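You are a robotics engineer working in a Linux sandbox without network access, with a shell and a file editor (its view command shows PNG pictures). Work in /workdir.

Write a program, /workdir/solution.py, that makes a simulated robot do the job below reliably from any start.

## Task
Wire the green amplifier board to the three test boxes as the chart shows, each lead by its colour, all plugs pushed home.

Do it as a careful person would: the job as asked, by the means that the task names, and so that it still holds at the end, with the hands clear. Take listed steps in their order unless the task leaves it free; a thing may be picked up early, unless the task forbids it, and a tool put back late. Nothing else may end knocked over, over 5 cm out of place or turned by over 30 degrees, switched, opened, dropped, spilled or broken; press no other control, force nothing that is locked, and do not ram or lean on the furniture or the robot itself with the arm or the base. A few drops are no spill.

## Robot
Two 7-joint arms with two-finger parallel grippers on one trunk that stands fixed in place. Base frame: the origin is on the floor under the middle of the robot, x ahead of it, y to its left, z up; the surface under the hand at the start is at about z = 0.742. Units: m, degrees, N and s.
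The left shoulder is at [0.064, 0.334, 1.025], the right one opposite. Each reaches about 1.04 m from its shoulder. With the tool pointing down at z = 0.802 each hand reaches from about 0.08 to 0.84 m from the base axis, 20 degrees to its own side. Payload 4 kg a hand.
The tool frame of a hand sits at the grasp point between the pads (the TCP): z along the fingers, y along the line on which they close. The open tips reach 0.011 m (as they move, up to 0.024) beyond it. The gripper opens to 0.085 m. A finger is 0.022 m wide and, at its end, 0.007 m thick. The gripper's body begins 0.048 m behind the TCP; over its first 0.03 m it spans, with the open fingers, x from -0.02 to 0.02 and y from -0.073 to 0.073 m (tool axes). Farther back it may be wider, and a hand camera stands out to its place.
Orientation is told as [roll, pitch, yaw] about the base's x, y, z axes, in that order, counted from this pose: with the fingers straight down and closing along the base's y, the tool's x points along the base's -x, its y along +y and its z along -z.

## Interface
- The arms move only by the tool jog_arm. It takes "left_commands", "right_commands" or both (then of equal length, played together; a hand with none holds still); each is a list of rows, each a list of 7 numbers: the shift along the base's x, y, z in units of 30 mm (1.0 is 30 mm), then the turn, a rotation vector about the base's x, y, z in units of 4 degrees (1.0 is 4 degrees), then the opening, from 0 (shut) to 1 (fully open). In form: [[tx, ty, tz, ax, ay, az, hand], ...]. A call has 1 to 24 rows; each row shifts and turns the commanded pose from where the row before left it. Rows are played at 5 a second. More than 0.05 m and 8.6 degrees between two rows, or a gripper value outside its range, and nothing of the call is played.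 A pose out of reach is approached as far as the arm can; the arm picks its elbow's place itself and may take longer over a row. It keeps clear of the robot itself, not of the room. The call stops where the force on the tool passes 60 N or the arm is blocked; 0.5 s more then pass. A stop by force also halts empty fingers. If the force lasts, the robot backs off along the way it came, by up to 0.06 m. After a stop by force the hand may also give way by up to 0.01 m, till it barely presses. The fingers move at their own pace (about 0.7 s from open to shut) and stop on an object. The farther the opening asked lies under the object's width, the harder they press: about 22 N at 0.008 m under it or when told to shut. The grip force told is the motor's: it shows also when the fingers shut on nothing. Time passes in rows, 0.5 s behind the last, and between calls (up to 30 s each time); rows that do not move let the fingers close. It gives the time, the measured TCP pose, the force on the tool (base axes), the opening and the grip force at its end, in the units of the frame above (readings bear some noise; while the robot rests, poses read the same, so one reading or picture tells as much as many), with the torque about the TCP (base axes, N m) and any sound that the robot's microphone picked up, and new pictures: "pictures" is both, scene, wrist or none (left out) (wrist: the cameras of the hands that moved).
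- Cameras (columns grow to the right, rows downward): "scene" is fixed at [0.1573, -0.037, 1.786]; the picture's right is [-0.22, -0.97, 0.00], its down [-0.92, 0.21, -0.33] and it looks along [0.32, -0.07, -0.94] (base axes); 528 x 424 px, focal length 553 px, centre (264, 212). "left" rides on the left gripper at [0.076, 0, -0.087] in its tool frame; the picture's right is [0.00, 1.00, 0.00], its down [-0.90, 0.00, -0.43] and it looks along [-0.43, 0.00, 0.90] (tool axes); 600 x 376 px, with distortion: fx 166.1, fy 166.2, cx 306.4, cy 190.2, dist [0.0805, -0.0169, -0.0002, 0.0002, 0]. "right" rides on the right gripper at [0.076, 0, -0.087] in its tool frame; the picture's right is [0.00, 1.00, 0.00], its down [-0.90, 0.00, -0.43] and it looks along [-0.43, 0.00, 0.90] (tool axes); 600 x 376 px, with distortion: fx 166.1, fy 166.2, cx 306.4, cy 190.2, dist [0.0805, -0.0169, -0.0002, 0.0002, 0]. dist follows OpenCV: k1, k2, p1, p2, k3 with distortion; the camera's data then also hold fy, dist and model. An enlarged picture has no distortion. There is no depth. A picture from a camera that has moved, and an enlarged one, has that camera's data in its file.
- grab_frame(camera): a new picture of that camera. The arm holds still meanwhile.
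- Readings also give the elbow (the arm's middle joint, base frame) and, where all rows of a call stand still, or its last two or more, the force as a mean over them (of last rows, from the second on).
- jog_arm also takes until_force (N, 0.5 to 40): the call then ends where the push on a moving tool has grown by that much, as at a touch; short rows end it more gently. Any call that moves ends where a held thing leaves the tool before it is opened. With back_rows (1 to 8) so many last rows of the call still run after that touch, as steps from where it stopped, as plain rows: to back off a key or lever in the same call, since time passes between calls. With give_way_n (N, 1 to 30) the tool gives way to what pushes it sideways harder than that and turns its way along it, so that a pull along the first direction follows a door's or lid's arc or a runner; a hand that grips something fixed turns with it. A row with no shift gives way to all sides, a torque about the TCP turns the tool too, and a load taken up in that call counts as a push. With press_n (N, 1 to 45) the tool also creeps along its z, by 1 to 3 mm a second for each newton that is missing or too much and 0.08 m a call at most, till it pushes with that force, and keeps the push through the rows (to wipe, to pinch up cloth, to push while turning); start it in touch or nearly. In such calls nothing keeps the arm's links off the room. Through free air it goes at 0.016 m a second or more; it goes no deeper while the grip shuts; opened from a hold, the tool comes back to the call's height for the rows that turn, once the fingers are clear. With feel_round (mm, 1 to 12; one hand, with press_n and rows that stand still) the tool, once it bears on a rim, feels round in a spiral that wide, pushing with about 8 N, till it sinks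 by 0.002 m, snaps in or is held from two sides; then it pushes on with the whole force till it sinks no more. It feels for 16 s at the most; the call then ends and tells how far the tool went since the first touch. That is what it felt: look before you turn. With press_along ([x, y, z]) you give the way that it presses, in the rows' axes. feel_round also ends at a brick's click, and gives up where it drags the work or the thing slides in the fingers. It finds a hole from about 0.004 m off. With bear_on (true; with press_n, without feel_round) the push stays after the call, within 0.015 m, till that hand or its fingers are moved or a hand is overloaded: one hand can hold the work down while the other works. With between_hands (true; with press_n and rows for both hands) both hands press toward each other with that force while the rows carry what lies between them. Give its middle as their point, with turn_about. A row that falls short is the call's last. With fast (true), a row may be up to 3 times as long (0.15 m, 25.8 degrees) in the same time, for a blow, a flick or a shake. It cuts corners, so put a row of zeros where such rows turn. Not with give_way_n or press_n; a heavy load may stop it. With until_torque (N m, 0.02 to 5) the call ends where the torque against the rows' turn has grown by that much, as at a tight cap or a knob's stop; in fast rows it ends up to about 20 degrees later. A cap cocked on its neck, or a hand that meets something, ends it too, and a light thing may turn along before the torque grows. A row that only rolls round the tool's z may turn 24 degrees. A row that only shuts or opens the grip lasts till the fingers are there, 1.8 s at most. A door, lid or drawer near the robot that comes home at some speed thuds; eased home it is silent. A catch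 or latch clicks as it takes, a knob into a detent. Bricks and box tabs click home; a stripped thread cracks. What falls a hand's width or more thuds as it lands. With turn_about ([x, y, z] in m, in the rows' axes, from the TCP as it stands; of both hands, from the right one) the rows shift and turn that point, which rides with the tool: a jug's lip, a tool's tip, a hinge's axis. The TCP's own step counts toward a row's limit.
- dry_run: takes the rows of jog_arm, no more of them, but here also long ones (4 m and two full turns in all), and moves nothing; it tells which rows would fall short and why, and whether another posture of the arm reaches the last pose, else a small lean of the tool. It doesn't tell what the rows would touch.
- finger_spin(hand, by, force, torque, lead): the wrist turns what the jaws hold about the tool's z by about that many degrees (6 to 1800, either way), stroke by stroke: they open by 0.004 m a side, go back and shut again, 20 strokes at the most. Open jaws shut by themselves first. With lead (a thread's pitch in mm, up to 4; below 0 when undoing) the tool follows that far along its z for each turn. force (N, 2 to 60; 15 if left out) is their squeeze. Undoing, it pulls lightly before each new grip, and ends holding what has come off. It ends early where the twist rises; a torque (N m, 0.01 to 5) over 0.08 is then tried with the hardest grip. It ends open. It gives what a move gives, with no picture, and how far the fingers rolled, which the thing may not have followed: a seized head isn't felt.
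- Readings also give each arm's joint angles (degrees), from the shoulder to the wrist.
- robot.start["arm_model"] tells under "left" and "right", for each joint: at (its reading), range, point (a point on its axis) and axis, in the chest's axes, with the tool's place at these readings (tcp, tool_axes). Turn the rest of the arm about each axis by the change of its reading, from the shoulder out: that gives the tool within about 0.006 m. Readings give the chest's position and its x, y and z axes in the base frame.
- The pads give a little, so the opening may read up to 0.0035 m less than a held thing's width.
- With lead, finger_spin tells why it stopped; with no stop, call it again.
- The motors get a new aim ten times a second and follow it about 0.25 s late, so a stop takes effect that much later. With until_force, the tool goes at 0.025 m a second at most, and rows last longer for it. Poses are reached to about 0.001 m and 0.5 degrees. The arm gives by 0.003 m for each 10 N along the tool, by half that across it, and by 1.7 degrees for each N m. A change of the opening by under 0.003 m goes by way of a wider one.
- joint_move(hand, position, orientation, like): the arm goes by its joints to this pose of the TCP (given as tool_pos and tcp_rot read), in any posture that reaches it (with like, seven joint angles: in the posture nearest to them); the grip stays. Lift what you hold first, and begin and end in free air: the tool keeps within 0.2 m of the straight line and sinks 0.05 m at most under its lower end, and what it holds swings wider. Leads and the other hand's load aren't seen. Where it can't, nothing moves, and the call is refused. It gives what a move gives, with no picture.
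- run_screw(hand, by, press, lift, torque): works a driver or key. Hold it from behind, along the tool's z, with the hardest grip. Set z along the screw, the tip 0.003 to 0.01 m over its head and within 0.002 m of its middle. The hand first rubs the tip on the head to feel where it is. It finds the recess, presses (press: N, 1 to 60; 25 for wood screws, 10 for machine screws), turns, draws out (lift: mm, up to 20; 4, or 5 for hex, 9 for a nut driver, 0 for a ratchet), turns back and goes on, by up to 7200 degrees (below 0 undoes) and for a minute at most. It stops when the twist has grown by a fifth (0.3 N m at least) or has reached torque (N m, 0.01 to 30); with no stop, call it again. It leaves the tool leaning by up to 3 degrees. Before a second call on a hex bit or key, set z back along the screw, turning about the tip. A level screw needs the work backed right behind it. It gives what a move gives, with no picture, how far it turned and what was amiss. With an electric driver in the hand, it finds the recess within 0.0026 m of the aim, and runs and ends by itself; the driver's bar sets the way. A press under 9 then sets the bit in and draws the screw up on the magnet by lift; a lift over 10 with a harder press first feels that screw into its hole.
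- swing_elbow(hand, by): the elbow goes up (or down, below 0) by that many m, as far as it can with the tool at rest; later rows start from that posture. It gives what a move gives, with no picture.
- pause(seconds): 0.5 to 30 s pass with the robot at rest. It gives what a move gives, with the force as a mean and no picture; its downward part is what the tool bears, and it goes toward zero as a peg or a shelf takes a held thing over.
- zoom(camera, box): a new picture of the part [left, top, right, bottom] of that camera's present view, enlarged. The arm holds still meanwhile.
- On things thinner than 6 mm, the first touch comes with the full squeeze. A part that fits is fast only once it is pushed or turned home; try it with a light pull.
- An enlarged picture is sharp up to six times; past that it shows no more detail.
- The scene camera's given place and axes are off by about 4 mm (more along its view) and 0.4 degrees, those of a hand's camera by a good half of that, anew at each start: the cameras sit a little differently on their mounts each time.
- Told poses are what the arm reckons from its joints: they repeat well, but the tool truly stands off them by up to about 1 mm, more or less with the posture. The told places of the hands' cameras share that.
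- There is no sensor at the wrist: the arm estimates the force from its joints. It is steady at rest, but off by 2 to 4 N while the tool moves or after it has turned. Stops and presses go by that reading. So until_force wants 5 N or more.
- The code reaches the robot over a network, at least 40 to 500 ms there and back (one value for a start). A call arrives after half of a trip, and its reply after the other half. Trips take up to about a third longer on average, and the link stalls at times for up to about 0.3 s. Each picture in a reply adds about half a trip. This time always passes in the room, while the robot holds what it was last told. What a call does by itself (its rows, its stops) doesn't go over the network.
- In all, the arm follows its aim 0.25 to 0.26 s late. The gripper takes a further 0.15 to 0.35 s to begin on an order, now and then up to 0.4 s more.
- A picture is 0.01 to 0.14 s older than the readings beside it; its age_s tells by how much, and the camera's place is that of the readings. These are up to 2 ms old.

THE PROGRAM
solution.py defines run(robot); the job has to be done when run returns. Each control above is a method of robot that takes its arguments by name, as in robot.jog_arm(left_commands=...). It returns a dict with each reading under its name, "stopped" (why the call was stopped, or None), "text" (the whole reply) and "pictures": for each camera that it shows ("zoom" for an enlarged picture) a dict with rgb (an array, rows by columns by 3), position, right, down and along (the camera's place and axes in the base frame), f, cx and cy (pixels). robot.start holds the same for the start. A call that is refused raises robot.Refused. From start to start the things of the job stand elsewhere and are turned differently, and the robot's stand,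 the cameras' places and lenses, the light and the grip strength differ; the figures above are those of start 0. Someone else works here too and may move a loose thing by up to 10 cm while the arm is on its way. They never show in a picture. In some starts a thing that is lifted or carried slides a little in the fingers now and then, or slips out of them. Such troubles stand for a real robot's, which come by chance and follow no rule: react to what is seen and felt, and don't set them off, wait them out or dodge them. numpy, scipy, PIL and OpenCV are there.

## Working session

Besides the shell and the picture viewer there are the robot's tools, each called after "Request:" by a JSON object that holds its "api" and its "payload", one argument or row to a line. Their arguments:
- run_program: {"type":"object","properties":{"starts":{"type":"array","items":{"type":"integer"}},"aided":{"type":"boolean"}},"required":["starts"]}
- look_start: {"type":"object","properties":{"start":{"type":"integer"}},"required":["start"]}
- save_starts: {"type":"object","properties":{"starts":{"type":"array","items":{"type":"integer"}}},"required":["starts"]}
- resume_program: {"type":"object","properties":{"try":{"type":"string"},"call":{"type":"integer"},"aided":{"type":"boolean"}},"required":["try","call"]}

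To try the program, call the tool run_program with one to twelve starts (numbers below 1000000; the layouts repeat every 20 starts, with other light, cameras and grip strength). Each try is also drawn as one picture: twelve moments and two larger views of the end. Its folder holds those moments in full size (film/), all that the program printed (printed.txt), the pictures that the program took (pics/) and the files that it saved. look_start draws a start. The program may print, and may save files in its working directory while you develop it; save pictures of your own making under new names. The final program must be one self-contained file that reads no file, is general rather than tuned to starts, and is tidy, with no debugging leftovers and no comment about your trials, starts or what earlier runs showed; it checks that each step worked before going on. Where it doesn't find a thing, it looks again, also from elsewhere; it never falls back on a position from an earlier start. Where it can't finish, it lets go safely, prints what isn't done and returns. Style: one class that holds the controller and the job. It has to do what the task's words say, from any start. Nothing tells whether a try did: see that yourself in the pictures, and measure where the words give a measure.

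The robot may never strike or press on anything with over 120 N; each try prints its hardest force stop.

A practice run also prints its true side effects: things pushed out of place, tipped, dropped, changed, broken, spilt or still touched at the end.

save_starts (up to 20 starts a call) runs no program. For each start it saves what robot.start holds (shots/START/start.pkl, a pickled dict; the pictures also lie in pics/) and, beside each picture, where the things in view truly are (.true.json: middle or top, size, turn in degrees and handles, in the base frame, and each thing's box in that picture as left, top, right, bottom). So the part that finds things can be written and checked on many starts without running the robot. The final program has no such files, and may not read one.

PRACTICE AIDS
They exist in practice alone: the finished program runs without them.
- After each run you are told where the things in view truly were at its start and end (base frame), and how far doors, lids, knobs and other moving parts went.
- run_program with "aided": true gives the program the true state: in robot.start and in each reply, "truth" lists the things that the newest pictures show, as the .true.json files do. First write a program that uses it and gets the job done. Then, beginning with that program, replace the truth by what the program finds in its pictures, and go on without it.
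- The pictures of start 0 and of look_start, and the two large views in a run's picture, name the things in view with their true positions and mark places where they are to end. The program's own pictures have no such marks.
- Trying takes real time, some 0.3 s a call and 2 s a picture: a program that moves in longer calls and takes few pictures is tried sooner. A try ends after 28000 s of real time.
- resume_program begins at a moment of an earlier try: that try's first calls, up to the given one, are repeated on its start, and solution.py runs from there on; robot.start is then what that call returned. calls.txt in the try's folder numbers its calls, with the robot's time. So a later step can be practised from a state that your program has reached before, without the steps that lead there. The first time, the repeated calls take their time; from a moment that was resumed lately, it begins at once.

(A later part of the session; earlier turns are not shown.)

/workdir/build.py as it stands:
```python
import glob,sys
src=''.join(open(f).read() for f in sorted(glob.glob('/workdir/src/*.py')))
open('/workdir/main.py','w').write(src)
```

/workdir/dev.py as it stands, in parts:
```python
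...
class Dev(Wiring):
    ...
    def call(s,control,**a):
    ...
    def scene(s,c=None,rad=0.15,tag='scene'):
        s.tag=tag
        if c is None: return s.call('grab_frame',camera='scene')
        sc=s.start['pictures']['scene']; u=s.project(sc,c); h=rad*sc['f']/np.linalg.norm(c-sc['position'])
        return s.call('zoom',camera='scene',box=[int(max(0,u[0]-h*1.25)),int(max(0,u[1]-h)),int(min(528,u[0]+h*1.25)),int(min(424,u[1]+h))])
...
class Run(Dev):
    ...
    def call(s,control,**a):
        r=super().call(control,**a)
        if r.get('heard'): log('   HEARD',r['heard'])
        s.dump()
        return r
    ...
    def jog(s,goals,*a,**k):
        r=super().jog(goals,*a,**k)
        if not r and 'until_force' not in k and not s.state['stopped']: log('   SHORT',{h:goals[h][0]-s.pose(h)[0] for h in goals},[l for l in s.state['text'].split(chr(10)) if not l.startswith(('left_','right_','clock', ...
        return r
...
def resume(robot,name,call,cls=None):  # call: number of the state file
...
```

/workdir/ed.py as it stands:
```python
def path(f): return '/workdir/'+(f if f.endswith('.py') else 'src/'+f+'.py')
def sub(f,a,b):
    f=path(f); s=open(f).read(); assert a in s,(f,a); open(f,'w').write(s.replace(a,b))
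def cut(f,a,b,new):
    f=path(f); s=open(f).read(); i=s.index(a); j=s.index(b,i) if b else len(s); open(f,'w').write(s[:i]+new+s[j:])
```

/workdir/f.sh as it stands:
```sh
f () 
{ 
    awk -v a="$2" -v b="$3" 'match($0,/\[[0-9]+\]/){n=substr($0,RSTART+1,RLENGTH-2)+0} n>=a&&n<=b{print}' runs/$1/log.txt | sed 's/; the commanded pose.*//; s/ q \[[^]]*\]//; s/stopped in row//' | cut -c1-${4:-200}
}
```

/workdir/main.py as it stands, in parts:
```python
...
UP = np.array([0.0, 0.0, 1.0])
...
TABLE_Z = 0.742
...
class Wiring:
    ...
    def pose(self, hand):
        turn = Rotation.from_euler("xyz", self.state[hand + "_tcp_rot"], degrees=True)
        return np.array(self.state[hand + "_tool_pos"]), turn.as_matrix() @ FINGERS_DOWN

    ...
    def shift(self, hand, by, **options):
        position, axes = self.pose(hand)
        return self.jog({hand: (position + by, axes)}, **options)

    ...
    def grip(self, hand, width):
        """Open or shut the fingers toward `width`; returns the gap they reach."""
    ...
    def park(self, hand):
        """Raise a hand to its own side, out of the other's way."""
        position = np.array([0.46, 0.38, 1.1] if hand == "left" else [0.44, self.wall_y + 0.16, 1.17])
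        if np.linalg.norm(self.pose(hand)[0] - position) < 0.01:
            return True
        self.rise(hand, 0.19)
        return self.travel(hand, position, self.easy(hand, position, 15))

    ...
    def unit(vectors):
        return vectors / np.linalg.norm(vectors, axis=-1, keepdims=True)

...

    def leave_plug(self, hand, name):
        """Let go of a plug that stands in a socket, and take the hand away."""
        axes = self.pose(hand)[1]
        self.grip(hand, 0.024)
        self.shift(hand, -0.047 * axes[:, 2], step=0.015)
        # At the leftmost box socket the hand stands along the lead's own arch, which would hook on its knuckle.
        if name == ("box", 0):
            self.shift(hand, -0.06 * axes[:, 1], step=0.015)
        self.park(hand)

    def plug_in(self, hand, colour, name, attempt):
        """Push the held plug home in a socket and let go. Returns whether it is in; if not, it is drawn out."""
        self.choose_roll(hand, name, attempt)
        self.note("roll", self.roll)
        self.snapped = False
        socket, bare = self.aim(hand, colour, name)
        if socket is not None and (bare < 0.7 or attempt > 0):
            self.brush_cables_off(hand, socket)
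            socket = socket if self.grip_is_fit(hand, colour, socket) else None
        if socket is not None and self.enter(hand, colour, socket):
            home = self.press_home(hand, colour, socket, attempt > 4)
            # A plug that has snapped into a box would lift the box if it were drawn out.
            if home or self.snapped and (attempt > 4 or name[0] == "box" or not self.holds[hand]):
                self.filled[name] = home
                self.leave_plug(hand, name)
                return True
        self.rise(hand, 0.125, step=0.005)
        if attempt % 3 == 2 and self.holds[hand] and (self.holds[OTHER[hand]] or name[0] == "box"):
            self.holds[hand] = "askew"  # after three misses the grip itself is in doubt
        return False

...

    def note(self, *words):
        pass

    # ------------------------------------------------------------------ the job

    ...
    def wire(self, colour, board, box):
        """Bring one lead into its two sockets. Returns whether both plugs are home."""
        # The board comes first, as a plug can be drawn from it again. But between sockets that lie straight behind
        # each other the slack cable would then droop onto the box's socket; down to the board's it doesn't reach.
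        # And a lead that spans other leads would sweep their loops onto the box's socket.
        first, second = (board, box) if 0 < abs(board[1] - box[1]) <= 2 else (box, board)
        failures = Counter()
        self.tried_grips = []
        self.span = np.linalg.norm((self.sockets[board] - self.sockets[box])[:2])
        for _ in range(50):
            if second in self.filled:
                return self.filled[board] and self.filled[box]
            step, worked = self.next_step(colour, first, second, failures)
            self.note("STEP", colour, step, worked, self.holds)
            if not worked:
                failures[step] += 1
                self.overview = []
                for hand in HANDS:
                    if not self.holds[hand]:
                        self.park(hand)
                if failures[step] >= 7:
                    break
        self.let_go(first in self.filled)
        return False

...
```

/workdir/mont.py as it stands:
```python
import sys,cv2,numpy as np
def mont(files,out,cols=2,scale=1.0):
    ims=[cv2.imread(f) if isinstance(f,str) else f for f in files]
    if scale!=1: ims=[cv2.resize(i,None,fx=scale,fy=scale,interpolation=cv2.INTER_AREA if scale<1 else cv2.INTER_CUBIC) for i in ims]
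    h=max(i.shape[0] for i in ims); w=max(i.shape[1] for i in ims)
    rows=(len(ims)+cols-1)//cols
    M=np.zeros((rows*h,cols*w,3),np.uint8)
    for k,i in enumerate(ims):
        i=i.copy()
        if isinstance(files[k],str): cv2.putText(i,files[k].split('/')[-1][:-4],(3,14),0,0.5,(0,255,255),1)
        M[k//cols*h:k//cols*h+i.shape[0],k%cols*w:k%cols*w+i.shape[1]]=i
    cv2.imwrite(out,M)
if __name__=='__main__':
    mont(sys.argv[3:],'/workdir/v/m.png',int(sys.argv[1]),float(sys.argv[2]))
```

View /workdir/v/m.png

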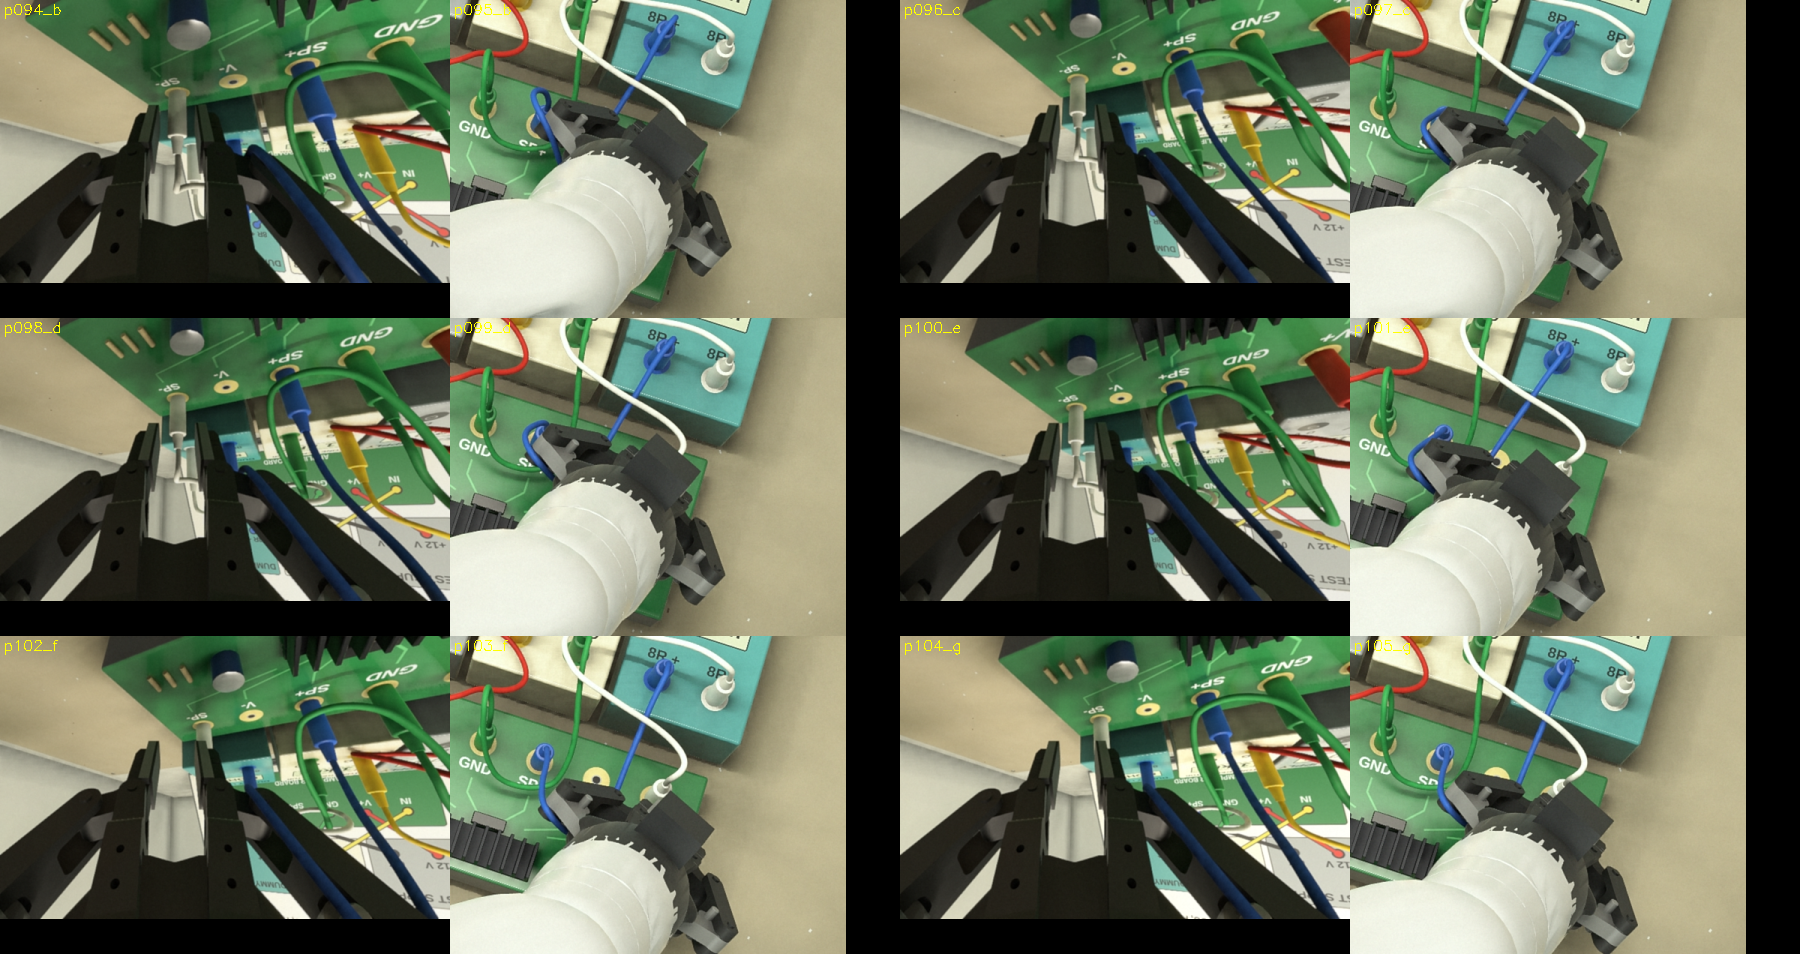

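```bash
cd /workdir && cat > solution.py <<'E'
import sys; sys.path.insert(0,'/workdir')
from dev import *
def run(robot):
    w=resume(robot,'037_start108',452); h='left'; pos,ax=w.pose(h)
    def shot(t):
        w.tag=t; w.call('zoom',camera='left',box=[150,120,550,370]); w.scene(pos,0.1,t)
    w.grip(h,0.024)
    ok=w.shift(h,-0.047*ax[:,2],step=0.005,until_force=6)
    ahead=w.unit(ax[:,2]*(1,1,0))
    for k,way in enumerate((0.12*UP,0.12*UP+0.06*ahead)):
        w.jog({h:(pos,ax)},0.005)
        ok=w.shift(h,way,step=0.005,until_force=6); shot('w%d'%k)
        if ok: break
    if not ok:
        w.jog({h:(pos,ax)},0.005)
        ok=w.jog({h:(pos+0.02*UP,Rotation.from_euler('z',-35,degrees=True).as_matrix()@ax)},0.002); shot('x')
        ok=w.shift(h,0.1*UP,step=0.005,until_force=6); shot('y')
    if ok: w.park(h); shot('z')
E
. ./f.sh; f 038_start78 205 292 170 | grep -v "swing_elbow\|pic " | head -90
```

```text
NOTE [205] stands 0.4086 [ 0.0002  0.     -0.0015]
  [206] t482.6 jog_arm r [0.72, -0.0489, 0.8282] [0.2, -40.3, 91.5] F [0.2, 0.4, 1.6] gap 0.0237 
  [207] t483.9 jog_arm r [0.7212, -0.0815, 0.8634] [0.3, -39.9, 91.3] F [0.3, 1.5, -0.2] gap 0.0237 
  [208] t484.9 jog_arm r [0.7206, -0.0805, 0.9323] [0.4, -39.8, 91.3] F [0.9, 0.2, 0.7] gap 0.0237 
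  [209] t488.0 jog_arm r [0.4403, -0.3117, 1.1699] [-0.1, -15.3, 36.4] F [0.5, -0.4, -2.0] gap 0.0237 
<< plug_in True cpu 8.0
NOTE [209] STEP yellow second True {'left': None, 'right': None}
>> pick [green] [209]
<< spot_lead Plug(0.47,[0.5104 0.0827 0.748 ],[ 0.953 -0.304  0.   ]) cpu 31.1
  [210] t520.8 jog_arm l [0.5103, 0.0826, 0.9075] [0.0, -0.1, 4.0] F [-1.4, -0.9, 1.8] gap 0.0196 
  [212] t535.4 jog_arm l [0.513, 0.0831, 0.8943] [0.1, 0.2, 161.8] F [-4.5, -3.9, -0.6] gap 0.0196 
  [213] t536.5 jog_arm l [0.5118, 0.0819, 0.8234] [-0.3, -0.1, 161.8] F [-3.4, -4.0, 0.1] gap 0.0196 
NOTE [214] lying Plug(0.60,[0.5134 0.0812 0.748 ],[ 0.953 -0.303  0.   ]) 0
  [215] t539.2 jog_arm l [0.5134, 0.0808, 0.7886] [0.1, 0.1, 161.8] F [0.0, 2.3, -0.8] gap 0.0196 
  [216] t540.7 jog_arm l [0.5135, 0.0812, 0.7678] [0.0, 0.1, 161.8] F [-0.6, -1.3, -0.7] gap 0.0196 
  [217] t541.9 jog_arm l [0.5136, 0.0812, 0.7679] [0.0, 0.1, 161.8] F [-1.2, -1.9, -0.4] gap 0.012 
  [218] t543.6 jog_arm l [0.5143, 0.082, 0.827] [-0.1, 0.0, 161.8] F [3.3, -2.0, -5.9] gap 0.012 
  [219] t546.4 jog_arm l [0.5133, 0.0817, 1.0839] [-0.1, 0.0, 161.9] F [-1.1, -1.6, -2.3] gap 0.012 
  [220] t548.2 jog_arm l [0.5136, 0.0818, 1.232] [4.9, 24.4, 162.9] F [-0.2, -2.8, -0.3] gap 0.012 
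<< pick True cpu 41.1
NOTE [220] STEP green pick True {'left': 'across', 'right': None}
>> take_hanging [right green 0] [220]
  [221] t553.6 jog_arm l [0.5279, 0.1216, 1.2513] [0.3, -60.0, 7.8] F [1.6, 1.1, -2.3] gap 0.012 
  [222] t554.9 jog_arm r [0.4403, -0.3108, 1.1702] [-0.1, -15.2, 36.5] F [0.8, -0.4, -1.2] gap 0.0055 
  [223] t558.8 jog_arm r [0.6103, 0.0698, 1.0113] [-0.1, -34.9, 107.8] F [0.6, 1.4, -0.3] gap 0.0055 
  [225] t562.8 jog_arm r [0.4968, 0.034, 1.0093] [0.0, -35.0, 108.3] F [0.4, 0.2, -0.1] gap 0.0055 
NOTE [226] hanging Plug(0.64,[0.5441 0.1192 0.9302],[-0.191  0.08   0.978]) [ 0.0241 -0.0028  0.0082]
<< find_hanging Plug(0.64,[0.5441 0.1192 0.9302],[-0.191  0.08   0.978]) cpu 5.8
NOTE [226] take [0 35.0000] 0.0893
  [227] t570.1 jog_arm r [0.5566, 0.066, 0.9569] [-5.0, -27.5, 108.7] F [-0.1, 1.4, 1.1] gap 0.0508 
  [228] t571.6 jog_arm r [0.5433, 0.1142, 0.9491] [-5.3, -27.1, 109.2] F [-1.0, 0.4, 0.1] gap 0.0508 
  [229] t573.2 jog_arm r [0.5431, 0.1145, 0.9492] [-5.3, -27.1, 109.2] F [-1.1, 0.8, -0.4] gap 0.0 
  [230] t574.7 jog_arm r [0.5431, 0.1145, 0.9492] [-5.3, -27.1, 109.2] F [-1.0, 1.0, -0.4] gap 0.0499 
  [231] t575.8 jog_arm r [0.5561, 0.0672, 0.9562] [-5.3, -27.2, 109.2] F [1.1, 1.2, 0.8] gap 0.0499 
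<< take_hanging False cpu 6.9
NOTE [231] STEP green take False {'left': 'across', 'right': None}
  [232] t579.9 jog_arm r [0.4415, -0.3108, 1.1693] [-0.1, -15.0, 36.5] F [0.5, 0.6, -0.9] gap 0.0499 
>> take_hanging [right green 1] [232]
  [233] t581.2 jog_arm l [0.5266, 0.1203, 1.2522] [-0.1, -60.0, -16.5] F [1.3, 2.0, -0.3] gap 0.012 
  [234] t582.8 jog_arm r [0.4416, -0.3109, 1.1689] [-0.1, -15.1, 36.5] F [2.2, 0.9, -0.8] gap 0.0055 
  [235] t586.0 jog_arm r [0.6098, 0.0714, 1.012] [-0.1, -34.8, 108.1] F [-0.1, 0.7, 1.1] gap 0.0055 
  [237] t589.6 jog_arm r [0.4961, 0.0322, 1.0091] [-0.3, -35.1, 108.0] F [0.9, -0.3, 1.4] gap 0.0055 
NOTE [238] hanging Plug(0.64,[0.5411 0.1172 0.9304],[-0.143  0.135  0.98 ]) [ 0.0211 -0.0048  0.0084]
<< find_hanging Plug(0.64,[0.5411 0.1172 0.9304],[-0.143  0.135  0.98 ]) cpu 6.3
NOTE [238] take [0 35.0000] 0.0676
  [239] t597.0 jog_arm r [0.5553, 0.0664, 0.9588] [-2.7, -25.0, 107.6] F [0.3, 2.0, -0.4] gap 0.0515 
  [240] t598.5 jog_arm r [0.5398, 0.1132, 0.9497] [-3.1, -25.0, 107.9] F [-1.5, 1.1, 0.3] gap 0.0515 
  [241] t600.1 jog_arm r [0.5403, 0.1132, 0.9499] [-3.1, -25.1, 108.3] F [0.5, 0.4, 1.1] gap 0.0115 
NOTE [242] grip right 0.5418 [-0.0095  0.0005  0.0243] [-0.6156 -0.0328 -0.7874] 38.0172 0.0026 was 0.5418 0.1349
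  [243] t607.5 jog_arm l [0.4984, 0.1994, 1.226] [0.0, -60.0, -16.6] F [-0.4, -1.9, -0.3] gap 0.012 
  [243] t607.5 jog_arm r [0.5704, 0.0877, 0.9514] [-1.5, -25.2, 96.4] F [-0.2, 0.5, -1.5] gap 0.0115 
  [245] t612.3 jog_arm l [0.4892, 0.2453, 1.1657] [-0.1, -60.0, -16.5] F [1.0, -0.1, -0.1] gap 0.012 
  [245] t612.3 jog_arm r [0.6, 0.0612, 0.9518] [-0.4, -25.2, 84.5] F [-0.4, 0.0, -0.3] gap 0.0115 
  [246] t616.1 jog_arm l [0.4746, 0.2083, 1.0936] [0.1, -59.8, -3.1] F [-1.2, 0.1, -0.8] gap 0.012 
  [246] t616.1 jog_arm r [0.6, 0.0626, 0.9519] [0.1, -24.9, 84.3] F [-0.1, -0.5, 0.6] gap 0.0115 
  [248] t620.8 jog_arm l [0.4593, 0.172, 1.0219] [-0.2, -60.4, 10.9] F [-0.2, -0.2, -1.1] gap 0.012 
  [248] t620.8 jog_arm r [0.6004, 0.0614, 0.9521] [0.1, -24.9, 84.4] F [0.4, 0.1, -0.8] gap 0.0115 
<< take_hanging True cpu 10.3
NOTE [248] STEP green take True {'left': 'across', 'right': 'upright'}
>> let_hang [left] [248]
  [250] t627.7 jog_arm l [0.4726, 0.2003, 1.0635] [-0.3, -60.0, 15.4] F [-2.9, -1.2, 0.8] gap 0.012 
  [250] t627.7 jog_arm r [0.5524, 0.0651, 1.064] [-0.1, -20.2, 81.4] F [-1.1, 0.7, -1.6] gap 0.0113 
  [251] t633.0 jog_arm l [0.4856, 0.2287, 1.1046] [0.0, -59.9, 18.4] F [2.6, 0.3, -0.8] gap 0.012 
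  [251] t633.0 jog_arm r [0.5057, 0.0684, 1.1745] [0.2, -14.9, 77.6] F [2.0, -0.8, 2.1] gap 0.0113 
  [252] t634.4 jog_arm l [0.4856, 0.2285, 1.1046] [0.0, -59.9, 18.9] F [0.3, -0.8, -0.8] gap 0.0504 
  [253] t635.9 jog_arm l [0.4854, 0.3042, 1.1255] [0.1, -59.9, 18.9] F [1.3, 0.0, -2.2] gap 0.0504 
  [254] t637.2 jog_arm l [0.4856, 0.3034, 1.1259] [0.0, -59.9, 18.9] F [1.8, -1.0, -0.2] gap 0.0044 
<< let_hang True cpu 0.0
NOTE [254] STEP green let go True {'left': None, 'right': 'upright'}
>> take_hanging [left green 1] [254]
  [255] t638.6 joint_move r [0.4974, 0.075, 1.1709] [0.3, -14.2, 70.5] F [0.9, -2.6, 2.5] gap 0.0 STOP stopped (right hand): the held thing left the tool
   HEARD thud
  [256] t640.9 joint_move r [0.5062, 0.0678, 1.1746] [0.0, -15.0, 78.0] F [2.3, -1.8, 2.2] gap 0.0 
  [257] t641.6 jog_arm l [0.4856, 0.3034, 1.1258] [0.0, -59.9, 18.9] F [1.7, 0.1, -0.7] gap 0.0044 
<< find_hanging None cpu 0.0
<< take_hanging False cpu 0.1
NOTE [257] STEP green take False {'left': None, 'right': None}
  [258] t643.8 jog_arm l [0.4603, 0.3794, 1.1001] [-0.1, -15.1, 39.4] F [0.9, -1.5, 2.0] gap 0.0044 
  [259] t646.8 jog_arm r [0.4389, -0.3113, 1.1705] [0.0, -14.9, 36.6] F [1.9, 0.1, 1.7] gap 0.0 
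>> pick [green] [259]
  [260] t649.1 jog_arm l [0.6048, 0.1342, 1.0123] [0.1, -9.9, 12.6] F [0.7, 0.4, 0.1] gap 0.0044 
  [265] t652.1 jog_arm l [0.4587, 0.3815, 1.0994] [-0.2, -15.1, 39.2] F [0.8, -0.5, 0.9] gap 0.0044 
  [266] t654.0 jog_arm r [0.5838, -0.265, 1.0124] [0.1, -10.1, 40.4] F [1.6, -2.3, 1.7] gap 0.0 
<< spot_lead Plug(0.46,[0.6221 0.2224 0.748 ],[-0.992 -0.123  0.   ]) cpu 23.3
  [269] t680.0 jog_arm r [0.441, -0.3111, 1.1698] [-0.2, -14.9, 36.8] F [0.1, -2.4, 0.7] gap 0.0 
  [270] t682.3 jog_arm l [0.6227, 0.2226, 0.9082] [0.2, 0.0, 21.8] F [1.5, -0.5, 0.7] gap 0.0191 
  [272] t689.4 joint_move l [0.6144, 0.221, 0.8926] [-0.1, -9.9, 7.3] F [1.5, 0.2, -0.6] gap 0.0191 
  [273] t690.4 jog_arm l [0.6249, 0.2219, 0.8233] [0.1, -10.0, 7.4] F [2.0, 1.5, -0.4] gap 0.0191 
NOTE [274] lying Plug(0.60,[0.6233 0.2232 0.748 ],[-0.99 -0.14  0.  ]) -0.0150
  [275] t692.8 jog_arm l [0.6314, 0.2245, 0.7898] [0.1, -10.0, 7.4] F [0.4, -2.2, 0.0] gap 0.0191 
```

Request:
{"api": "resume_program", "payload": {
  "try": "037_start108",
  "call": 452
}}

```text
start 108: the program ran to its end; ended at 1228 s after 9 calls; force stops 0; side effects: none; picture: runs/040_start108/film.png
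truly, at the start (base frame, m): red test lead middle [0.38, -0.303, 0.773]; red plug middle [0.301, -0.279, 0.747], turned 81.0 degrees; red plug middle [0.295, -0.314, 0.747], turned 81.0 degrees; black test lead middle [0.38, 0.114, 0.744]; black plug middle [0.286, 0.132, 0.747], turned 89.0 degrees; black plug middle [0.285, 0.096, 0.747], turned 89.0 degrees; yellow test lead middle [0.476, -0.358, 0.744]; yellow plug middle [0.382, -0.334, 0.747], turned 87.0 degrees; yellow plug middle [0.38, -0.37, 0.747], turned 87.0 degrees; green test lead middle [0.581, 0.011, 0.744]; green plug middle [0.485, 0.025, 0.747], turned 92.0 degrees; green plug middle [0.487, -0.011, 0.747], turned 92.0 degrees; blue test lead middle [0.388, 0.016, 0.744]; blue plug middle [0.293, -0.002, 0.747], turned 111.0 degrees; blue plug middle [0.306, -0.035, 0.747], turned 111.0 degrees; white test lead middle [0.499, -0.504, 0.744]
truly, at the end (base frame, m): red test lead middle [0.493, -0.111, 0.824]; red plug middle [0.45, -0.113, 0.789], turned 134.0 degrees; red plug middle [0.52, -0.059, 0.809], turned 15.0 degrees; black test lead middle [0.38, 0.114, 0.744]; black plug middle [0.286, 0.132, 0.747], turned 89.0 degrees; black plug middle [0.285, 0.096, 0.747], turned 89.0 degrees; yellow test lead middle [0.514, -0.085, 0.869]; yellow plug middle [0.45, -0.075, 0.789], turned 165.0 degrees; yellow plug middle [0.52, -0.151, 0.809], turned 161.0 degrees; green test lead middle [0.457, -0.175, 0.828]; green plug middle [0.45, -0.151, 0.789], turned 117.0 degrees; green plug middle [0.52, -0.189, 0.809], turned 70.0 degrees; blue test lead middle [0.453, -0.203, 0.858]; blue plug middle [0.45, -0.189, 0.789], turned 141.0 degrees; blue plug middle [0.52, -0.243, 0.809], turned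 60.0 degrees; white test lead middle [0.501, -0.231, 0.847]
```

```bash
cd /workdir; cut -c1-200 runs/040_start108/log.txt | sed 's/ q \[[^]]*\]//' | grep -v pic; python3 mont.py 4 0.75 $(ls runs/040_start108/p*.png); cat src/70_take.py
```

```text
  [453] t1212.6 jog_arm l [0.443, -0.2621, 0.8113] [0.4, -34.8, -24.1] F [-0.8, -0.2, -0.1] gap 0.0235 
  [454] t1214.9 jog_arm l [0.4278, -0.2554, 0.8338] [0.0, -34.1, -24.1] F [2.5, -1.1, -2.1] gap 0.0235 STOP stopped in row 9 (left hand): the force on the tool changed b
  [455] t1216.8 jog_arm l [0.4426, -0.2609, 0.8117] [0.7, -34.9, -24.1] F [-0.1, -0.2, 0.4] gap 0.0235 
  [456] t1222.3 jog_arm l [0.4421, -0.2615, 0.9322] [0.6, -34.9, -24.1] F [0.7, 0.9, -0.1] gap 0.0235 
  [459] t1227.3 jog_arm l [0.4592, 0.3812, 1.0986] [-0.2, -14.8, 39.3] F [3.7, -2.4, 0.6] gap 0.0235 
    # ------------------------------------------------------------------ getting both plugs upright in the hands

    def meeting_place(self):
        """Where a plug is to hang when a hand takes it: over the free table beside the board."""
        return np.array([0.52, self.station[0][1] + 0.19, TABLE_Z + 0.18])

    @staticmethod
    def tcp_for(plug, axes):
        """Where the tool stands to hold a plug with the front of its body clear of the fingertips."""
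        return plug.middle + 0.009 * plug.way - 0.012 * axes[:, 2]

    @staticmethod
    def aligning(start, end):
        """The least turn from one direction into another."""
        axis = np.cross(start, end)
        sine = np.linalg.norm(axis) + 1e-9
        return Rotation.from_rotvec(axis / sine * np.arctan2(sine, start @ end)).as_matrix()

    def carrying(self, hand, position, roll=0, lean=60):
        """The attitude at a place in which the cable leaves the held plug away from the hand."""
        if self.holds[hand] != "across":
            return self.easy(hand, position, 15, roll)
        axes = self.easy(hand, position, lean, roll + 15 * (hand == "right"))
        return axes if self.in_hand[hand][1][0] > 0 else axes * (-1, -1, 1)

    def hanging_pose(self, hand, roll=0):
        """The pose in which the holding hand lets the lead's other plug hang at the meeting place."""
        place = self.meeting_place()
        axes = self.carrying(hand, place, roll)
        middle, way = self.in_hand[hand]
        ahead = self.unit(axes @ way * (1, 1, 0))
        hang = 0.025 * ahead - 0.32 * UP if self.holds[hand] == "across" else 0.04 * ahead - 0.232 * UP
        return place - hang - axes @ middle, axes

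    def lift_high(self, hand):
        """Raise a lead that was just picked up till it hangs clear of all that stands on the table."""
        (x, y, _), axes = self.pose(hand)
        position = np.array([np.clip(x, 0.46, 0.58), max(y, self.wall_y + 0.19), TABLE_Z + 0.49])
        leaning = self.attitude(self.azimuth(hand, position), 25)[:, 2]
        return (self.travel(hand, position, self.aligning(axes[:, 2], leaning) @ axes, step=0.025)
                or self.travel(hand, position, self.easy(hand, position, 25), step=0.025))

    def taking(self, hand, plug, roll=0, lean=LEAN):
        """The pose just short of an upright plug, and the one in which the fingers hold it."""
        axes = self.easy(hand, plug.middle, lean, roll + 30 * (hand == "right"))
        axes = self.aligning(UP, self.unit(plug.way - 0.5 * (plug.way @ axes[:, 1]) * axes[:, 1])) @ axes
        goal = self.tcp_for(plug, axes)
        return (goal - 0.05 * np.cross(axes[:, 1], plug.way), axes), (goal, axes)

    def find_hanging(self, hand, colour):
        """Measure the hanging plug from two sides, with the fingers out of the way; None if it isn't seen."""
        place, sights = self.meeting_place(), []
        goal, axes = self.taking(hand, Plug(0.0, place, UP))[1]
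        self.grip(hand, 0.005)
        for back, aside, up in ((0.07, 0.07, 0.07), (0.07, -0.05, 0.07), (0.07, 0.09, 0.04), (0.07, -0.07, 0.04),
                                (0.08, 0.05, 0.11), (0.08, -0.04, 0.11), (0.07, 0.07, 0.07)):
            position = goal - back * np.cross(axes[:, 1], UP) + aside * SIDE[hand] * axes[:, 1] + up * UP
            if self.holds[OTHER[hand]] and self.travel(hand, position, axes):
                wider = 0.04 * (len(sights) > 2)
                picture = self.look(hand, place, np.array([0.035, 0.035, 0.06]) + wider)
                sights.append((picture, self.hanging_guesses(picture, colour, place, 0.05 + wider)))
                if len(sights) > 1:
                    plug = self.triangulate_plug(sights[-2:], colour, place, 0.06 + wider)
                    self.note("hanging", plug, plug.middle - place)
                    if plug.score > 0.29:
                        return plug
        return None

    def keep_grip(self, hand, plug):
        """Remember how the plug sits in the hand; the fingers have pressed it into the plane between them."""
        position, axes = self.pose(hand)
        self.in_hand[hand] = (axes.T @ (plug.middle - position) * (1, 0, 1), self.unit(axes.T @ plug.way * (1, 0, 1)))

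    def sticks_out(self, hand):
        """How far the body of the held plug stands out beyond the fingertips."""
        middle, way = self.in_hand[hand]
        return (np.array([0.011, 0, 0.024]) - middle) @ way + BODY / 2

    def check_grip(self, hand, colour, picture, fresh=False):
        """Measure the held plug in a picture of that hand. Returns whether it sits fit for plugging in."""
        position, axes = self.pose(hand)
        middle, way = position + axes @ self.in_hand[hand][0], axes @ self.in_hand[hand][1]
        across = np.cross(axes[:, 1], way)

        def fitted(slid, leeway):
            return self.fit_plug([picture], colour, Plug(0, middle + slid * way, way),
                                 [0.003 * way, 0.003 * leeway * across, 0.001 * axes[:, 1]],
                                 [0.06 * leeway * across, 0.01 * axes[:, 1]], True)

        # One picture tells depth poorly, so a plug that was measured before counts as turned only on clear signs.
        turned = max((fitted(slid, 1) for slid in (0, -0.006, 0.006, 0.012, 0.018)), key=lambda fit: fit.score)
        unturned = fitted(0, 0.08)
        plug = turned if fresh or turned.score > unturned.score + 0.06 else unturned
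        if plug.score > 0.2:
            self.in_hand[hand] = (axes.T @ (plug.middle - position), axes.T @ plug.way)
        lean, out = np.degrees(np.arctan2(*-self.in_hand[hand][1][::2])), self.sticks_out(hand)
        self.note("grip", hand, plug.score, *self.in_hand[hand], lean, out, "was", turned.score, unturned.score)
        if fresh:
            fit = plug.score > 0.26 and abs(lean - LEAN) < 14 and 0.002 < out < 0.02
        else:
            fit = abs(lean - LEAN) < 22 and -0.005 < out < 0.02
        self.holds[hand] = "upright" if fit else "askew"
        return fit

    def take_hanging(self, hand, colour, attempt):
        """Let the other hand's lead hang, and take its free plug. Returns whether that worked."""
        holder = OTHER[hand]
        rolls = (0, -25, 25, 0, 25, -25, 0)[attempt % 5:]
        if not any(self.travel(holder, *self.hanging_pose(holder, roll), step=0.025) for roll in rolls):
            return False
        plug = self.find_hanging(hand, colour)
        if plug is None or not self.holds[holder]:
            return False

        def effort(choice):
            q, cost = self.joints(hand), 0.0
            for pose in (*self.taking(hand, plug, *choice), self.beside(hand, hand)):
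                q = self.follow(hand, q, pose)
                if q is None:
                    return np.inf
                cost += 0.5 * self.discomfort(hand, q) + 4 * max(0, 0.3 - q[5])
            roll, off = abs(choice[0]), abs(choice[1] - LEAN)
            return cost + 0.003 * roll + 0.02 * off + 2 * (off > 12)

        choice = min(((roll, LEAN + more) for roll in range(-60, 61, 20) for more in (0, -5, 5, -10, 10, 18, 25)), key=effort)
        before, goal = self.taking(hand, plug, *choice)
        self.note("take", choice, effort(choice))
        self.opening[hand] = 0.6
        if effort(choice) == np.inf or not self.jog({hand: before}, 0.025):
            return False
        if self.jog({hand: goal}, 0.012) and 0.0095 < self.grip(hand, 0) < 0.0135:
            self.keep_grip(hand, plug)
            self.check_grip(hand, colour, self.look(hand, plug.middle, (0.008, 0.008, 0.033)), fresh=True)
            if self.draw_ahead(hand) and self.side_by_side(hand):
                return True
            if not self.holds[holder]:
                return False
        self.grip(hand, 0.05)
        self.shift(hand, before[0] - goal[0])
        return False

    def held_middle(self, hand, pose):
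        return pose[0] + pose[1] @ self.in_hand[hand][0]

    def draw_ahead(self, lower):
        """Swing the straight cable away from the lower hand, so that it can't fall over that hand when it goes slack."""
        upper, end = OTHER[lower], self.beside(lower, lower)
        high, axes = self.pose(upper)
        length = np.linalg.norm(self.held_middle(upper, (high, axes)) - self.held_middle(lower, self.pose(lower)))
        ahead = self.unit(self.unit((self.beside(upper, lower)[0] - end[0]) * (1, 1, 0))
                          + 0.6 * self.unit(end[1][:, 2] * (1, 1, 0)))
        axes = axes if self.holds[upper] == "across" else self.easy(upper, high, 25)
        for pose, tilt, share in zip(self.between(self.pose(lower), end, 2), np.radians((20, 40)), (0.97, 0.93)):
            middle = self.held_middle(lower, pose) + share * length * (np.sin(tilt) * ahead + np.cos(tilt) * UP)
            if not self.carry({lower: pose, upper: (middle - axes @ self.in_hand[upper][0], axes)}, 0.02, until_force=12):
                return False
        return True

    def beside(self, hand, lower):
        """A hand's pose while both hold the lead: each is ahead of the other, so that the cable can't hook on them."""
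        position = self.meeting_place() + ((-0.06, 0.05, 0) if hand == "left" else (0.08, -0.06, 0))
        if hand == lower:
            return position + 0.03 * UP, self.easy(hand, position, 25, 15 * (hand == "right"))
        return position + 0.1 * UP, self.carrying(hand, position)

    def side_by_side(self, lower):
        """Bring the hands together over the meeting place, the lead slack between them."""
        return self.carry({hand: self.beside(hand, lower) for hand in HANDS}, 0.022, until_force=12)

    def let_hang(self, hand):
        """Let go of this hand's plug so that it hangs from the other hand. Returns whether it has left the fingers."""
        position, axes = self.hanging_pose(OTHER[hand])
        aside = position + ((-0.02, 0.16, -0.07) if hand == "left" else (0.14, -0.07, -0.07))
        if not self.carry({OTHER[hand]: (position, axes), hand: (aside, self.carrying(hand, aside))}, 0.022, until_force=15):
            self.side_by_side(hand)
        back = 0.06 * (self.holds[hand] == "askew") * self.unit(self.pose(hand)[1][:, 2] * (1, 1, 0))
        self.grip(hand, 0.05)
        self.steps(hand, [-back / 2] * 2 + [(0, 0.025 * SIDE[hand], 0.007)] * 3)
        if self.grip(hand, 0.005) > 0.008:
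            self.holds[hand] = "askew"
        return not self.holds[hand]

    def lay_down(self, hand):
        """Lower the hand's lead onto the free table, drawing it out on the way, and let go of it there."""
        x, y, _ = self.meeting_place()
        self.park(OTHER[hand])
        self.rise(hand, 0.38, step=0.025)
        for ahead, height in ((0.04, 0.38), (0.04, 0.2), (-0.07, 0.09)):
            position = np.array([x + ahead, y + 0.05, TABLE_Z + height])
            self.travel(hand, position, self.easy(hand, position, 20), step=0.025)
        self.shift(hand, (TABLE_Z + 0.055 - self.pose(hand)[0][2]) * UP, step=0.005, until_force=8)
        self.grip(hand, 0.05)
        self.shake_off(hand)

    def shake_off(self, hand):
        """Tip the empty hand over the free table, with either side down, so that a lead that hangs on it slides off."""
        position = self.meeting_place() + (0.06, 0.05, 0.07)
        self.park(OTHER[hand])
        self.rise(hand, 0.19)
        for roll, side in ((0, (1, 1, 1)), (15, (-1, -1, 1))):
            self.travel(hand, position, self.easy(hand, position, 65, roll - 30 * (hand == "left")) * side)
        self.park(hand)
```

View /workdir/v/m.png

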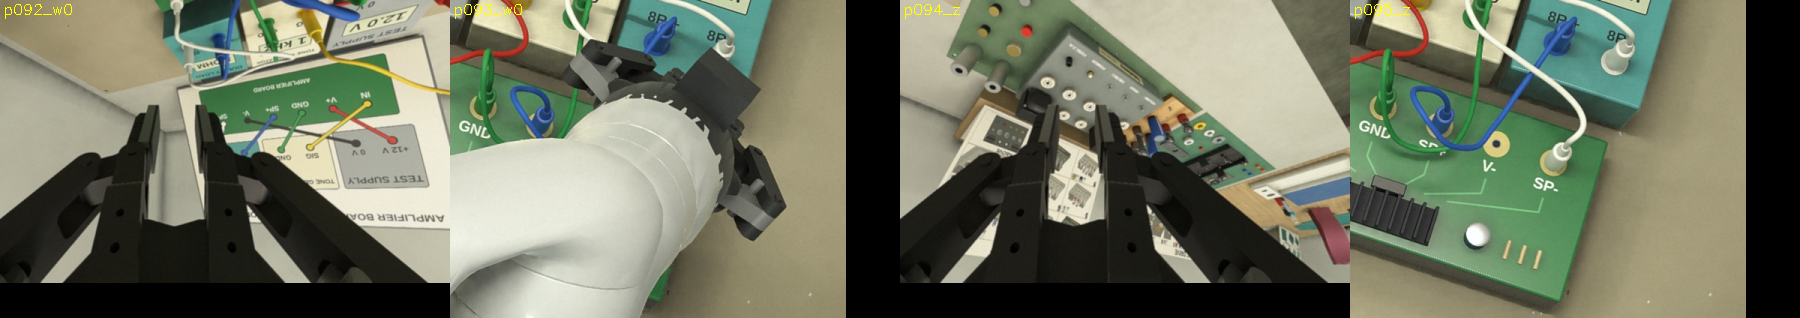

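```bash
cd /workdir && PYTHONPATH=. python3 - <<'E'
from ed import *
cut('80_plug','    def leave_plug(self, hand, name):','    def plug_in(self','''    def ease_along(self, hand, places):
        """Pass these places slowly. If something pulls on the hand, go back the same way and return False."""
        passed = []
        for place in places:
            passed.append(self.pose(hand))
            if not self.jog({hand: (place, passed[0][1])}, 0.005, until_force=7):
                for pose in reversed(passed):
                    self.jog({hand: pose}, 0.005)
                return False
        return True

    def leave_plug(self, hand, name):
        """Let go of a plug that stands in a socket, and take the hand away by a route on which no cable catches it."""
        position, axes = self.pose(hand)
        self.grip(hand, 0.024)
        back, aside = position - 0.047 * axes[:, 2], 0.06 * axes[:, 1]
        routes = [[back], [position], [back, back - aside]]
        # At the leftmost box socket the hand stands along the lead's own arch, which would hook on its knuckle.
        for route in reversed(routes) if name == ("box", 0) else routes:
            if self.ease_along(hand, route + [np.r_[route[-1][:2], TABLE_Z + 0.19]]):
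                break
        self.park(hand)

''')
sub('90_job','''        # The board comes first, as a plug can be drawn from it again. But between sockets that lie straight behind
        # each other the slack cable would then droop onto the box's socket; down to the board's it doesn't reach.
        # And a lead that spans other leads would sweep their loops onto the box's socket.
''','''        # The board comes first, as a plug can be drawn from it again, unless the box's socket would then get covered:
        # by the slack cable, between sockets straight behind each other, or by the loops that a long lead sweeps along.
''')
E
python3 build.py
cat > mkfinal.py <<'E'
import re
m=open('main.py').read()
m=m.replace('''
    def note(self, *words):
        pass
''','')
m=''.join(l for l in m.splitlines(True) if not l.strip().startswith('self.note('))
assert 'note' not in m.lower().replace('denote',''), [l for l in m.splitlines() if 'note' in l.lower()]
compile(m,'s','exec')
open('solution.py','w').write(m)
E
python3 mkfinal.py; wc -l solution.py; python3 -m pyflakes solution.py 2>&1 | head; grep -n "print(\|open(\|import " solution.py; grep -n "def leave_plug" -B12 -A14 solution.py; grep -n "the job$" -B6 -A3 solution.py; awk 'length>130' solution.py | wc -l
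python3 - <<'E'
import ast,re
src=open('/workdir/solution.py').read(); t=ast.parse(src)
for c in t.body:
    if isinstance(c,ast.ClassDef):
        for f in c.body:
            if isinstance(f,ast.FunctionDef):
                if len(re.findall(r'\b'+f.name+r'\b',src))<2 and f.name!='__init__': print('unused method',f.name)
                st={n.id for n in ast.walk(f) if isinstance(n,ast.Name) and isinstance(n.ctx,ast.Store)}
                ld={n.id for n in ast.walk(f) if isinstance(n,ast.Name) and isinstance(n.ctx,ast.Load)}
                args={a.arg for a in f.args.args}-{'self'}
                if (st|args)-ld-{'_'}: print(f.name,(st|args)-ld-{'_'})
    elif isinstance(c,ast.Assign):
        for n in ast.walk(c.targets[0]):
            if isinstance(n,ast.Name) and len(re.findall(r'\b'+n.id+r'\b',src))<2: print('unused const',n.id)
E
grep -n "#" solution.py | grep -v "\-\-\-\-" | cut -c1-170
```

```text
1447 solution.py
python3.13: No module named pyflakes
1:from collections import Counter, namedtuple
2:from itertools import cycle, islice, product
4:import cv2
5:import numpy as np
6:from scipy.optimize import least_squares, linear_sum_assignment
7:from scipy.spatial.transform import Rotation
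1443:        print("Not done: " + ", ".join(undone) if undone else "All six leads are plugged in.")
1274-
1275-    def ease_along(self, hand, places):
1276-        """Pass these places slowly. If something pulls on the hand, go back the same way and return False."""
1277-        passed = []
1278-        for place in places:
1279-            passed.append(self.pose(hand))
1280-            if not self.jog({hand: (place, passed[0][1])}, 0.005, until_force=7):
1281-                for pose in reversed(passed):
1282-                    self.jog({hand: pose}, 0.005)
1283-                return False
1284-        return True
1285-
1286:    def leave_plug(self, hand, name):
1287-        """Let go of a plug that stands in a socket, and take the hand away by a route on which no cable catches it."""
1288-        position, axes = self.pose(hand)
1289-        self.grip(hand, 0.024)
1290-        back, aside = position - 0.047 * axes[:, 2], 0.06 * axes[:, 1]
1291-        routes = [[back], [position], [back, back - aside]]
1292-        # At the leftmost box socket the hand stands along the lead's own arch, which would hook on its knuckle.
1293-        for route in reversed(routes) if name == ("box", 0) else routes:
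1294-            if self.ease_along(hand, route + [np.r_[route[-1][:2], TABLE_Z + 0.19]]):
1295-                break
1296-        self.park(hand)
1297-
1298-    def plug_in(self, hand, colour, name, attempt):
1299-        """Push the held plug home in a socket and let go. Returns whether it is in; if not, it is drawn out."""
1300-        self.choose_roll(hand, name, attempt)
1360-        for name, plug in raised.items():
1361-            if self.take_standing("left", plug):
1362-                self.push("left", 21, self.sockets[name])
1363-            self.leave_plug("left", name)
1364-        return [colours[name] for name in raised and self.raised_plugs(colours)]
1365-
1366:    # ------------------------------------------------------------------ the job
1367-
1368-    def next_step(self, colour, first, second, failures):
1369-        """Do what the lead needs next. Returns the step and whether it worked."""
2
15:# Sizes of the things, m.
21:PIN_GRIP = -0.0285  # from a plug's middle to where the fingers hold only its pin
23:# The leads' colours, and how bright their lines on the chart are against its paper (red, green, blue).
28:# How the hands lean while they hold a plug upright, degrees.
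33:# A plug as it is seen: how well it fits, the middle of its body, and its axis from the pin to the cable.
45:        self.mount = {hand: np.zeros(6) for hand in HANDS}  # how far each camera sits off its told place
47:        self.station = None  # middle and axes of the board's row of sockets
50:        self.filled = {}  # for each socket that holds a plug, whether that is fully home
53:        self.holds = {hand: None for hand in HANDS}  # None, "across", "askew" or "upright"
54:        self.in_hand = {}  # the held plug's middle and axis in the tool frame
55:        self.span = 0.0  # how far apart the sockets of the lead in hand are
56:        self.roll = 0.0  # how far the hand that plugs in is turned to the left of its easy heading
57:        self.snapped = False  # whether the plug that is being plugged in has snapped
58:        self.heard_in = 0  # how many plugs were heard to snap in and not to pop out again
454:        # Glare on a ring at the end of the row can put the row off by one, so the rings' shapes decide that.
844:        # Wired leads loop out to the left; a hand beside them steps away first, lest its knuckle lift one.
866:        # Onto a pin the fingers slide from the front, pushing back what lies next to it.
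976:        # One picture tells depth poorly, so a plug that was measured before counts as turned only on clear signs.
1168:        # A lead's second plug passes high over the other leads, as the fingers would scoop their cables up.
1174:            socket, ahead = self.sockets[name], min(ahead, 0.16 - self.span)  # any farther, the lead would be taut
1182:        # Over the board the plug comes in low from the near side, and pushes back the cables that hang there.
1269:        # A plug that stops just short of home mostly stands on a cable, which a harder push would pinch.
1292:        # At the leftmost box socket the hand stands along the lead's own arch, which would hook on its knuckle.
1308:            # A plug that has snapped into a box would lift the box if it were drawn out.
1315:            self.holds[hand] = "askew"  # after three misses the grip itself is in doubt
1391:        # The board comes first, as a plug can be drawn from it again, unless the box's socket would then get covered:
1392:        # by the slack cable, between sockets straight behind each other, or by the loops that a long lead sweeps along.
1431:            # From left to right; but a lead that spans the others' sockets would sag onto them, so it comes last.grep: warning: stray \ before -
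grep: warning: stray \ before -
grep: warning: stray \ before -
```

```bash
cd /workdir && PYTHONPATH=. python3 - <<'E'
from ed import *
sub('80_plug','''        back, aside = position - 0.047 * axes[:, 2], 0.06 * axes[:, 1]
        routes = [[back], [position], [back, back - aside]]
''','''        back, aside = position - 0.047 * axes[:, 2], -0.06 * axes[:, 1]
        up = max(0.01, TABLE_Z + 0.19 - back[2]) * UP
        routes = [[back, back + up], [position + up + 0.04 * UP], [back, back + aside, back + aside + up]]
''')
sub('80_plug','''route + [np.r_[route[-1][:2], TABLE_Z + 0.19]]):''','''route):''')
E
python3 build.py
cat > solution.py <<'E'
import sys; sys.path.insert(0,'/workdir')
from dev import *
def run(robot):
    w=resume(robot,'037_start108',452)
    w.leave_plug('left',('board',5))
E
```

```text
(no output)
```

Request:
{"api": "resume_program", "payload": {
  "try": "037_start108",
  "call": 452
}}

```text
start 108: the program ran to its end; ended at 1228 s after 6 calls; force stops 0; side effects: none; picture: runs/041_start108/film.png
truly, at the start (base frame, m): red test lead middle [0.38, -0.303, 0.773]; red plug middle [0.301, -0.279, 0.747], turned 81.0 degrees; red plug middle [0.295, -0.314, 0.747], turned 81.0 degrees; black test lead middle [0.38, 0.114, 0.744]; black plug middle [0.286, 0.132, 0.747], turned 89.0 degrees; black plug middle [0.285, 0.096, 0.747], turned 89.0 degrees; yellow test lead middle [0.476, -0.358, 0.744]; yellow plug middle [0.382, -0.334, 0.747], turned 87.0 degrees; yellow plug middle [0.38, -0.37, 0.747], turned 87.0 degrees; green test lead middle [0.581, 0.011, 0.744]; green plug middle [0.485, 0.025, 0.747], turned 92.0 degrees; green plug middle [0.487, -0.011, 0.747], turned 92.0 degrees; blue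 test lead middle [0.388, 0.016, 0.744]; blue plug middle [0.293, -0.002, 0.747], turned 111.0 degrees; blue plug middle [0.306, -0.035, 0.747], turned 111.0 degrees; white test lead middle [0.499, -0.504, 0.744]
truly, at the end (base frame, m): red test lead middle [0.493, -0.111, 0.824]; red plug middle [0.45, -0.113, 0.789], turned 134.0 degrees; red plug middle [0.52, -0.059, 0.809], turned 15.0 degrees; black test lead middle [0.38, 0.114, 0.744]; black plug middle [0.286, 0.132, 0.747], turned 89.0 degrees; black plug middle [0.285, 0.096, 0.747], turned 89.0 degrees; yellow test lead middle [0.514, -0.085, 0.869]; yellow plug middle [0.45, -0.075, 0.789], turned 165.0 degrees; yellow plug middle [0.52, -0.151, 0.809], turned 161.0 degrees; green test lead middle [0.457, -0.174, 0.828]; green plug middle [0.45, -0.151, 0.789], turned 117.0 degrees; green plug middle [0.52, -0.189, 0.809], turned 70.0 degrees; blue test lead middle [0.453, -0.203, 0.859]; blue plug middle [0.45, -0.189, 0.789], turned 141.0 degrees; blue plug middle [0.52, -0.243, 0.809], turned 60.0 degrees; white test lead middle [0.501, -0.231, 0.849]
```

```bash
cd /workdir; cut -c1-170 runs/041_start108/log.txt | sed 's/ q \[[^]]*\]//'; python3 mkfinal.py; cp solution.py old/solution042.py; cp -r src old/src042; tail -5 solution.py
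```

```text
  [453] t1212.6 jog_arm l [0.4431, -0.2621, 0.8113] [0.4, -34.8, -24.1] F [-0.8, -0.2, -0.1] gap 0.0235 
  [454] t1215.0 jog_arm l [0.4273, -0.2545, 0.8331] [-0.3, -34.1, -24.1] F [2.7, -1.2, -2.2] gap 0.0235 STOP stopped in row 9 (left hand): 
  [455] t1216.8 jog_arm l [0.4431, -0.2621, 0.8127] [0.9, -34.8, -24.1] F [-0.2, -0.5, 0.1] gap 0.0235 
  [456] t1222.4 jog_arm l [0.4425, -0.263, 0.9282] [0.8, -34.8, -24.1] F [0.5, 1.0, 0.0] gap 0.0235 
  [457] t1223.2 jog_arm l [0.4424, -0.2624, 0.9322] [0.9, -34.8, -24.1] F [0.6, -0.5, 1.0] gap 0.0235 
  [458] t1227.6 jog_arm l [0.4591, 0.3801, 1.1] [-0.2, -15.1, 39.4] F [2.9, -2.7, 1.3] gap 0.0235 
        print("Not done: " + ", ".join(undone) if undone else "All six leads are plugged in.")


def run(robot):
    Wiring(robot).work()
```

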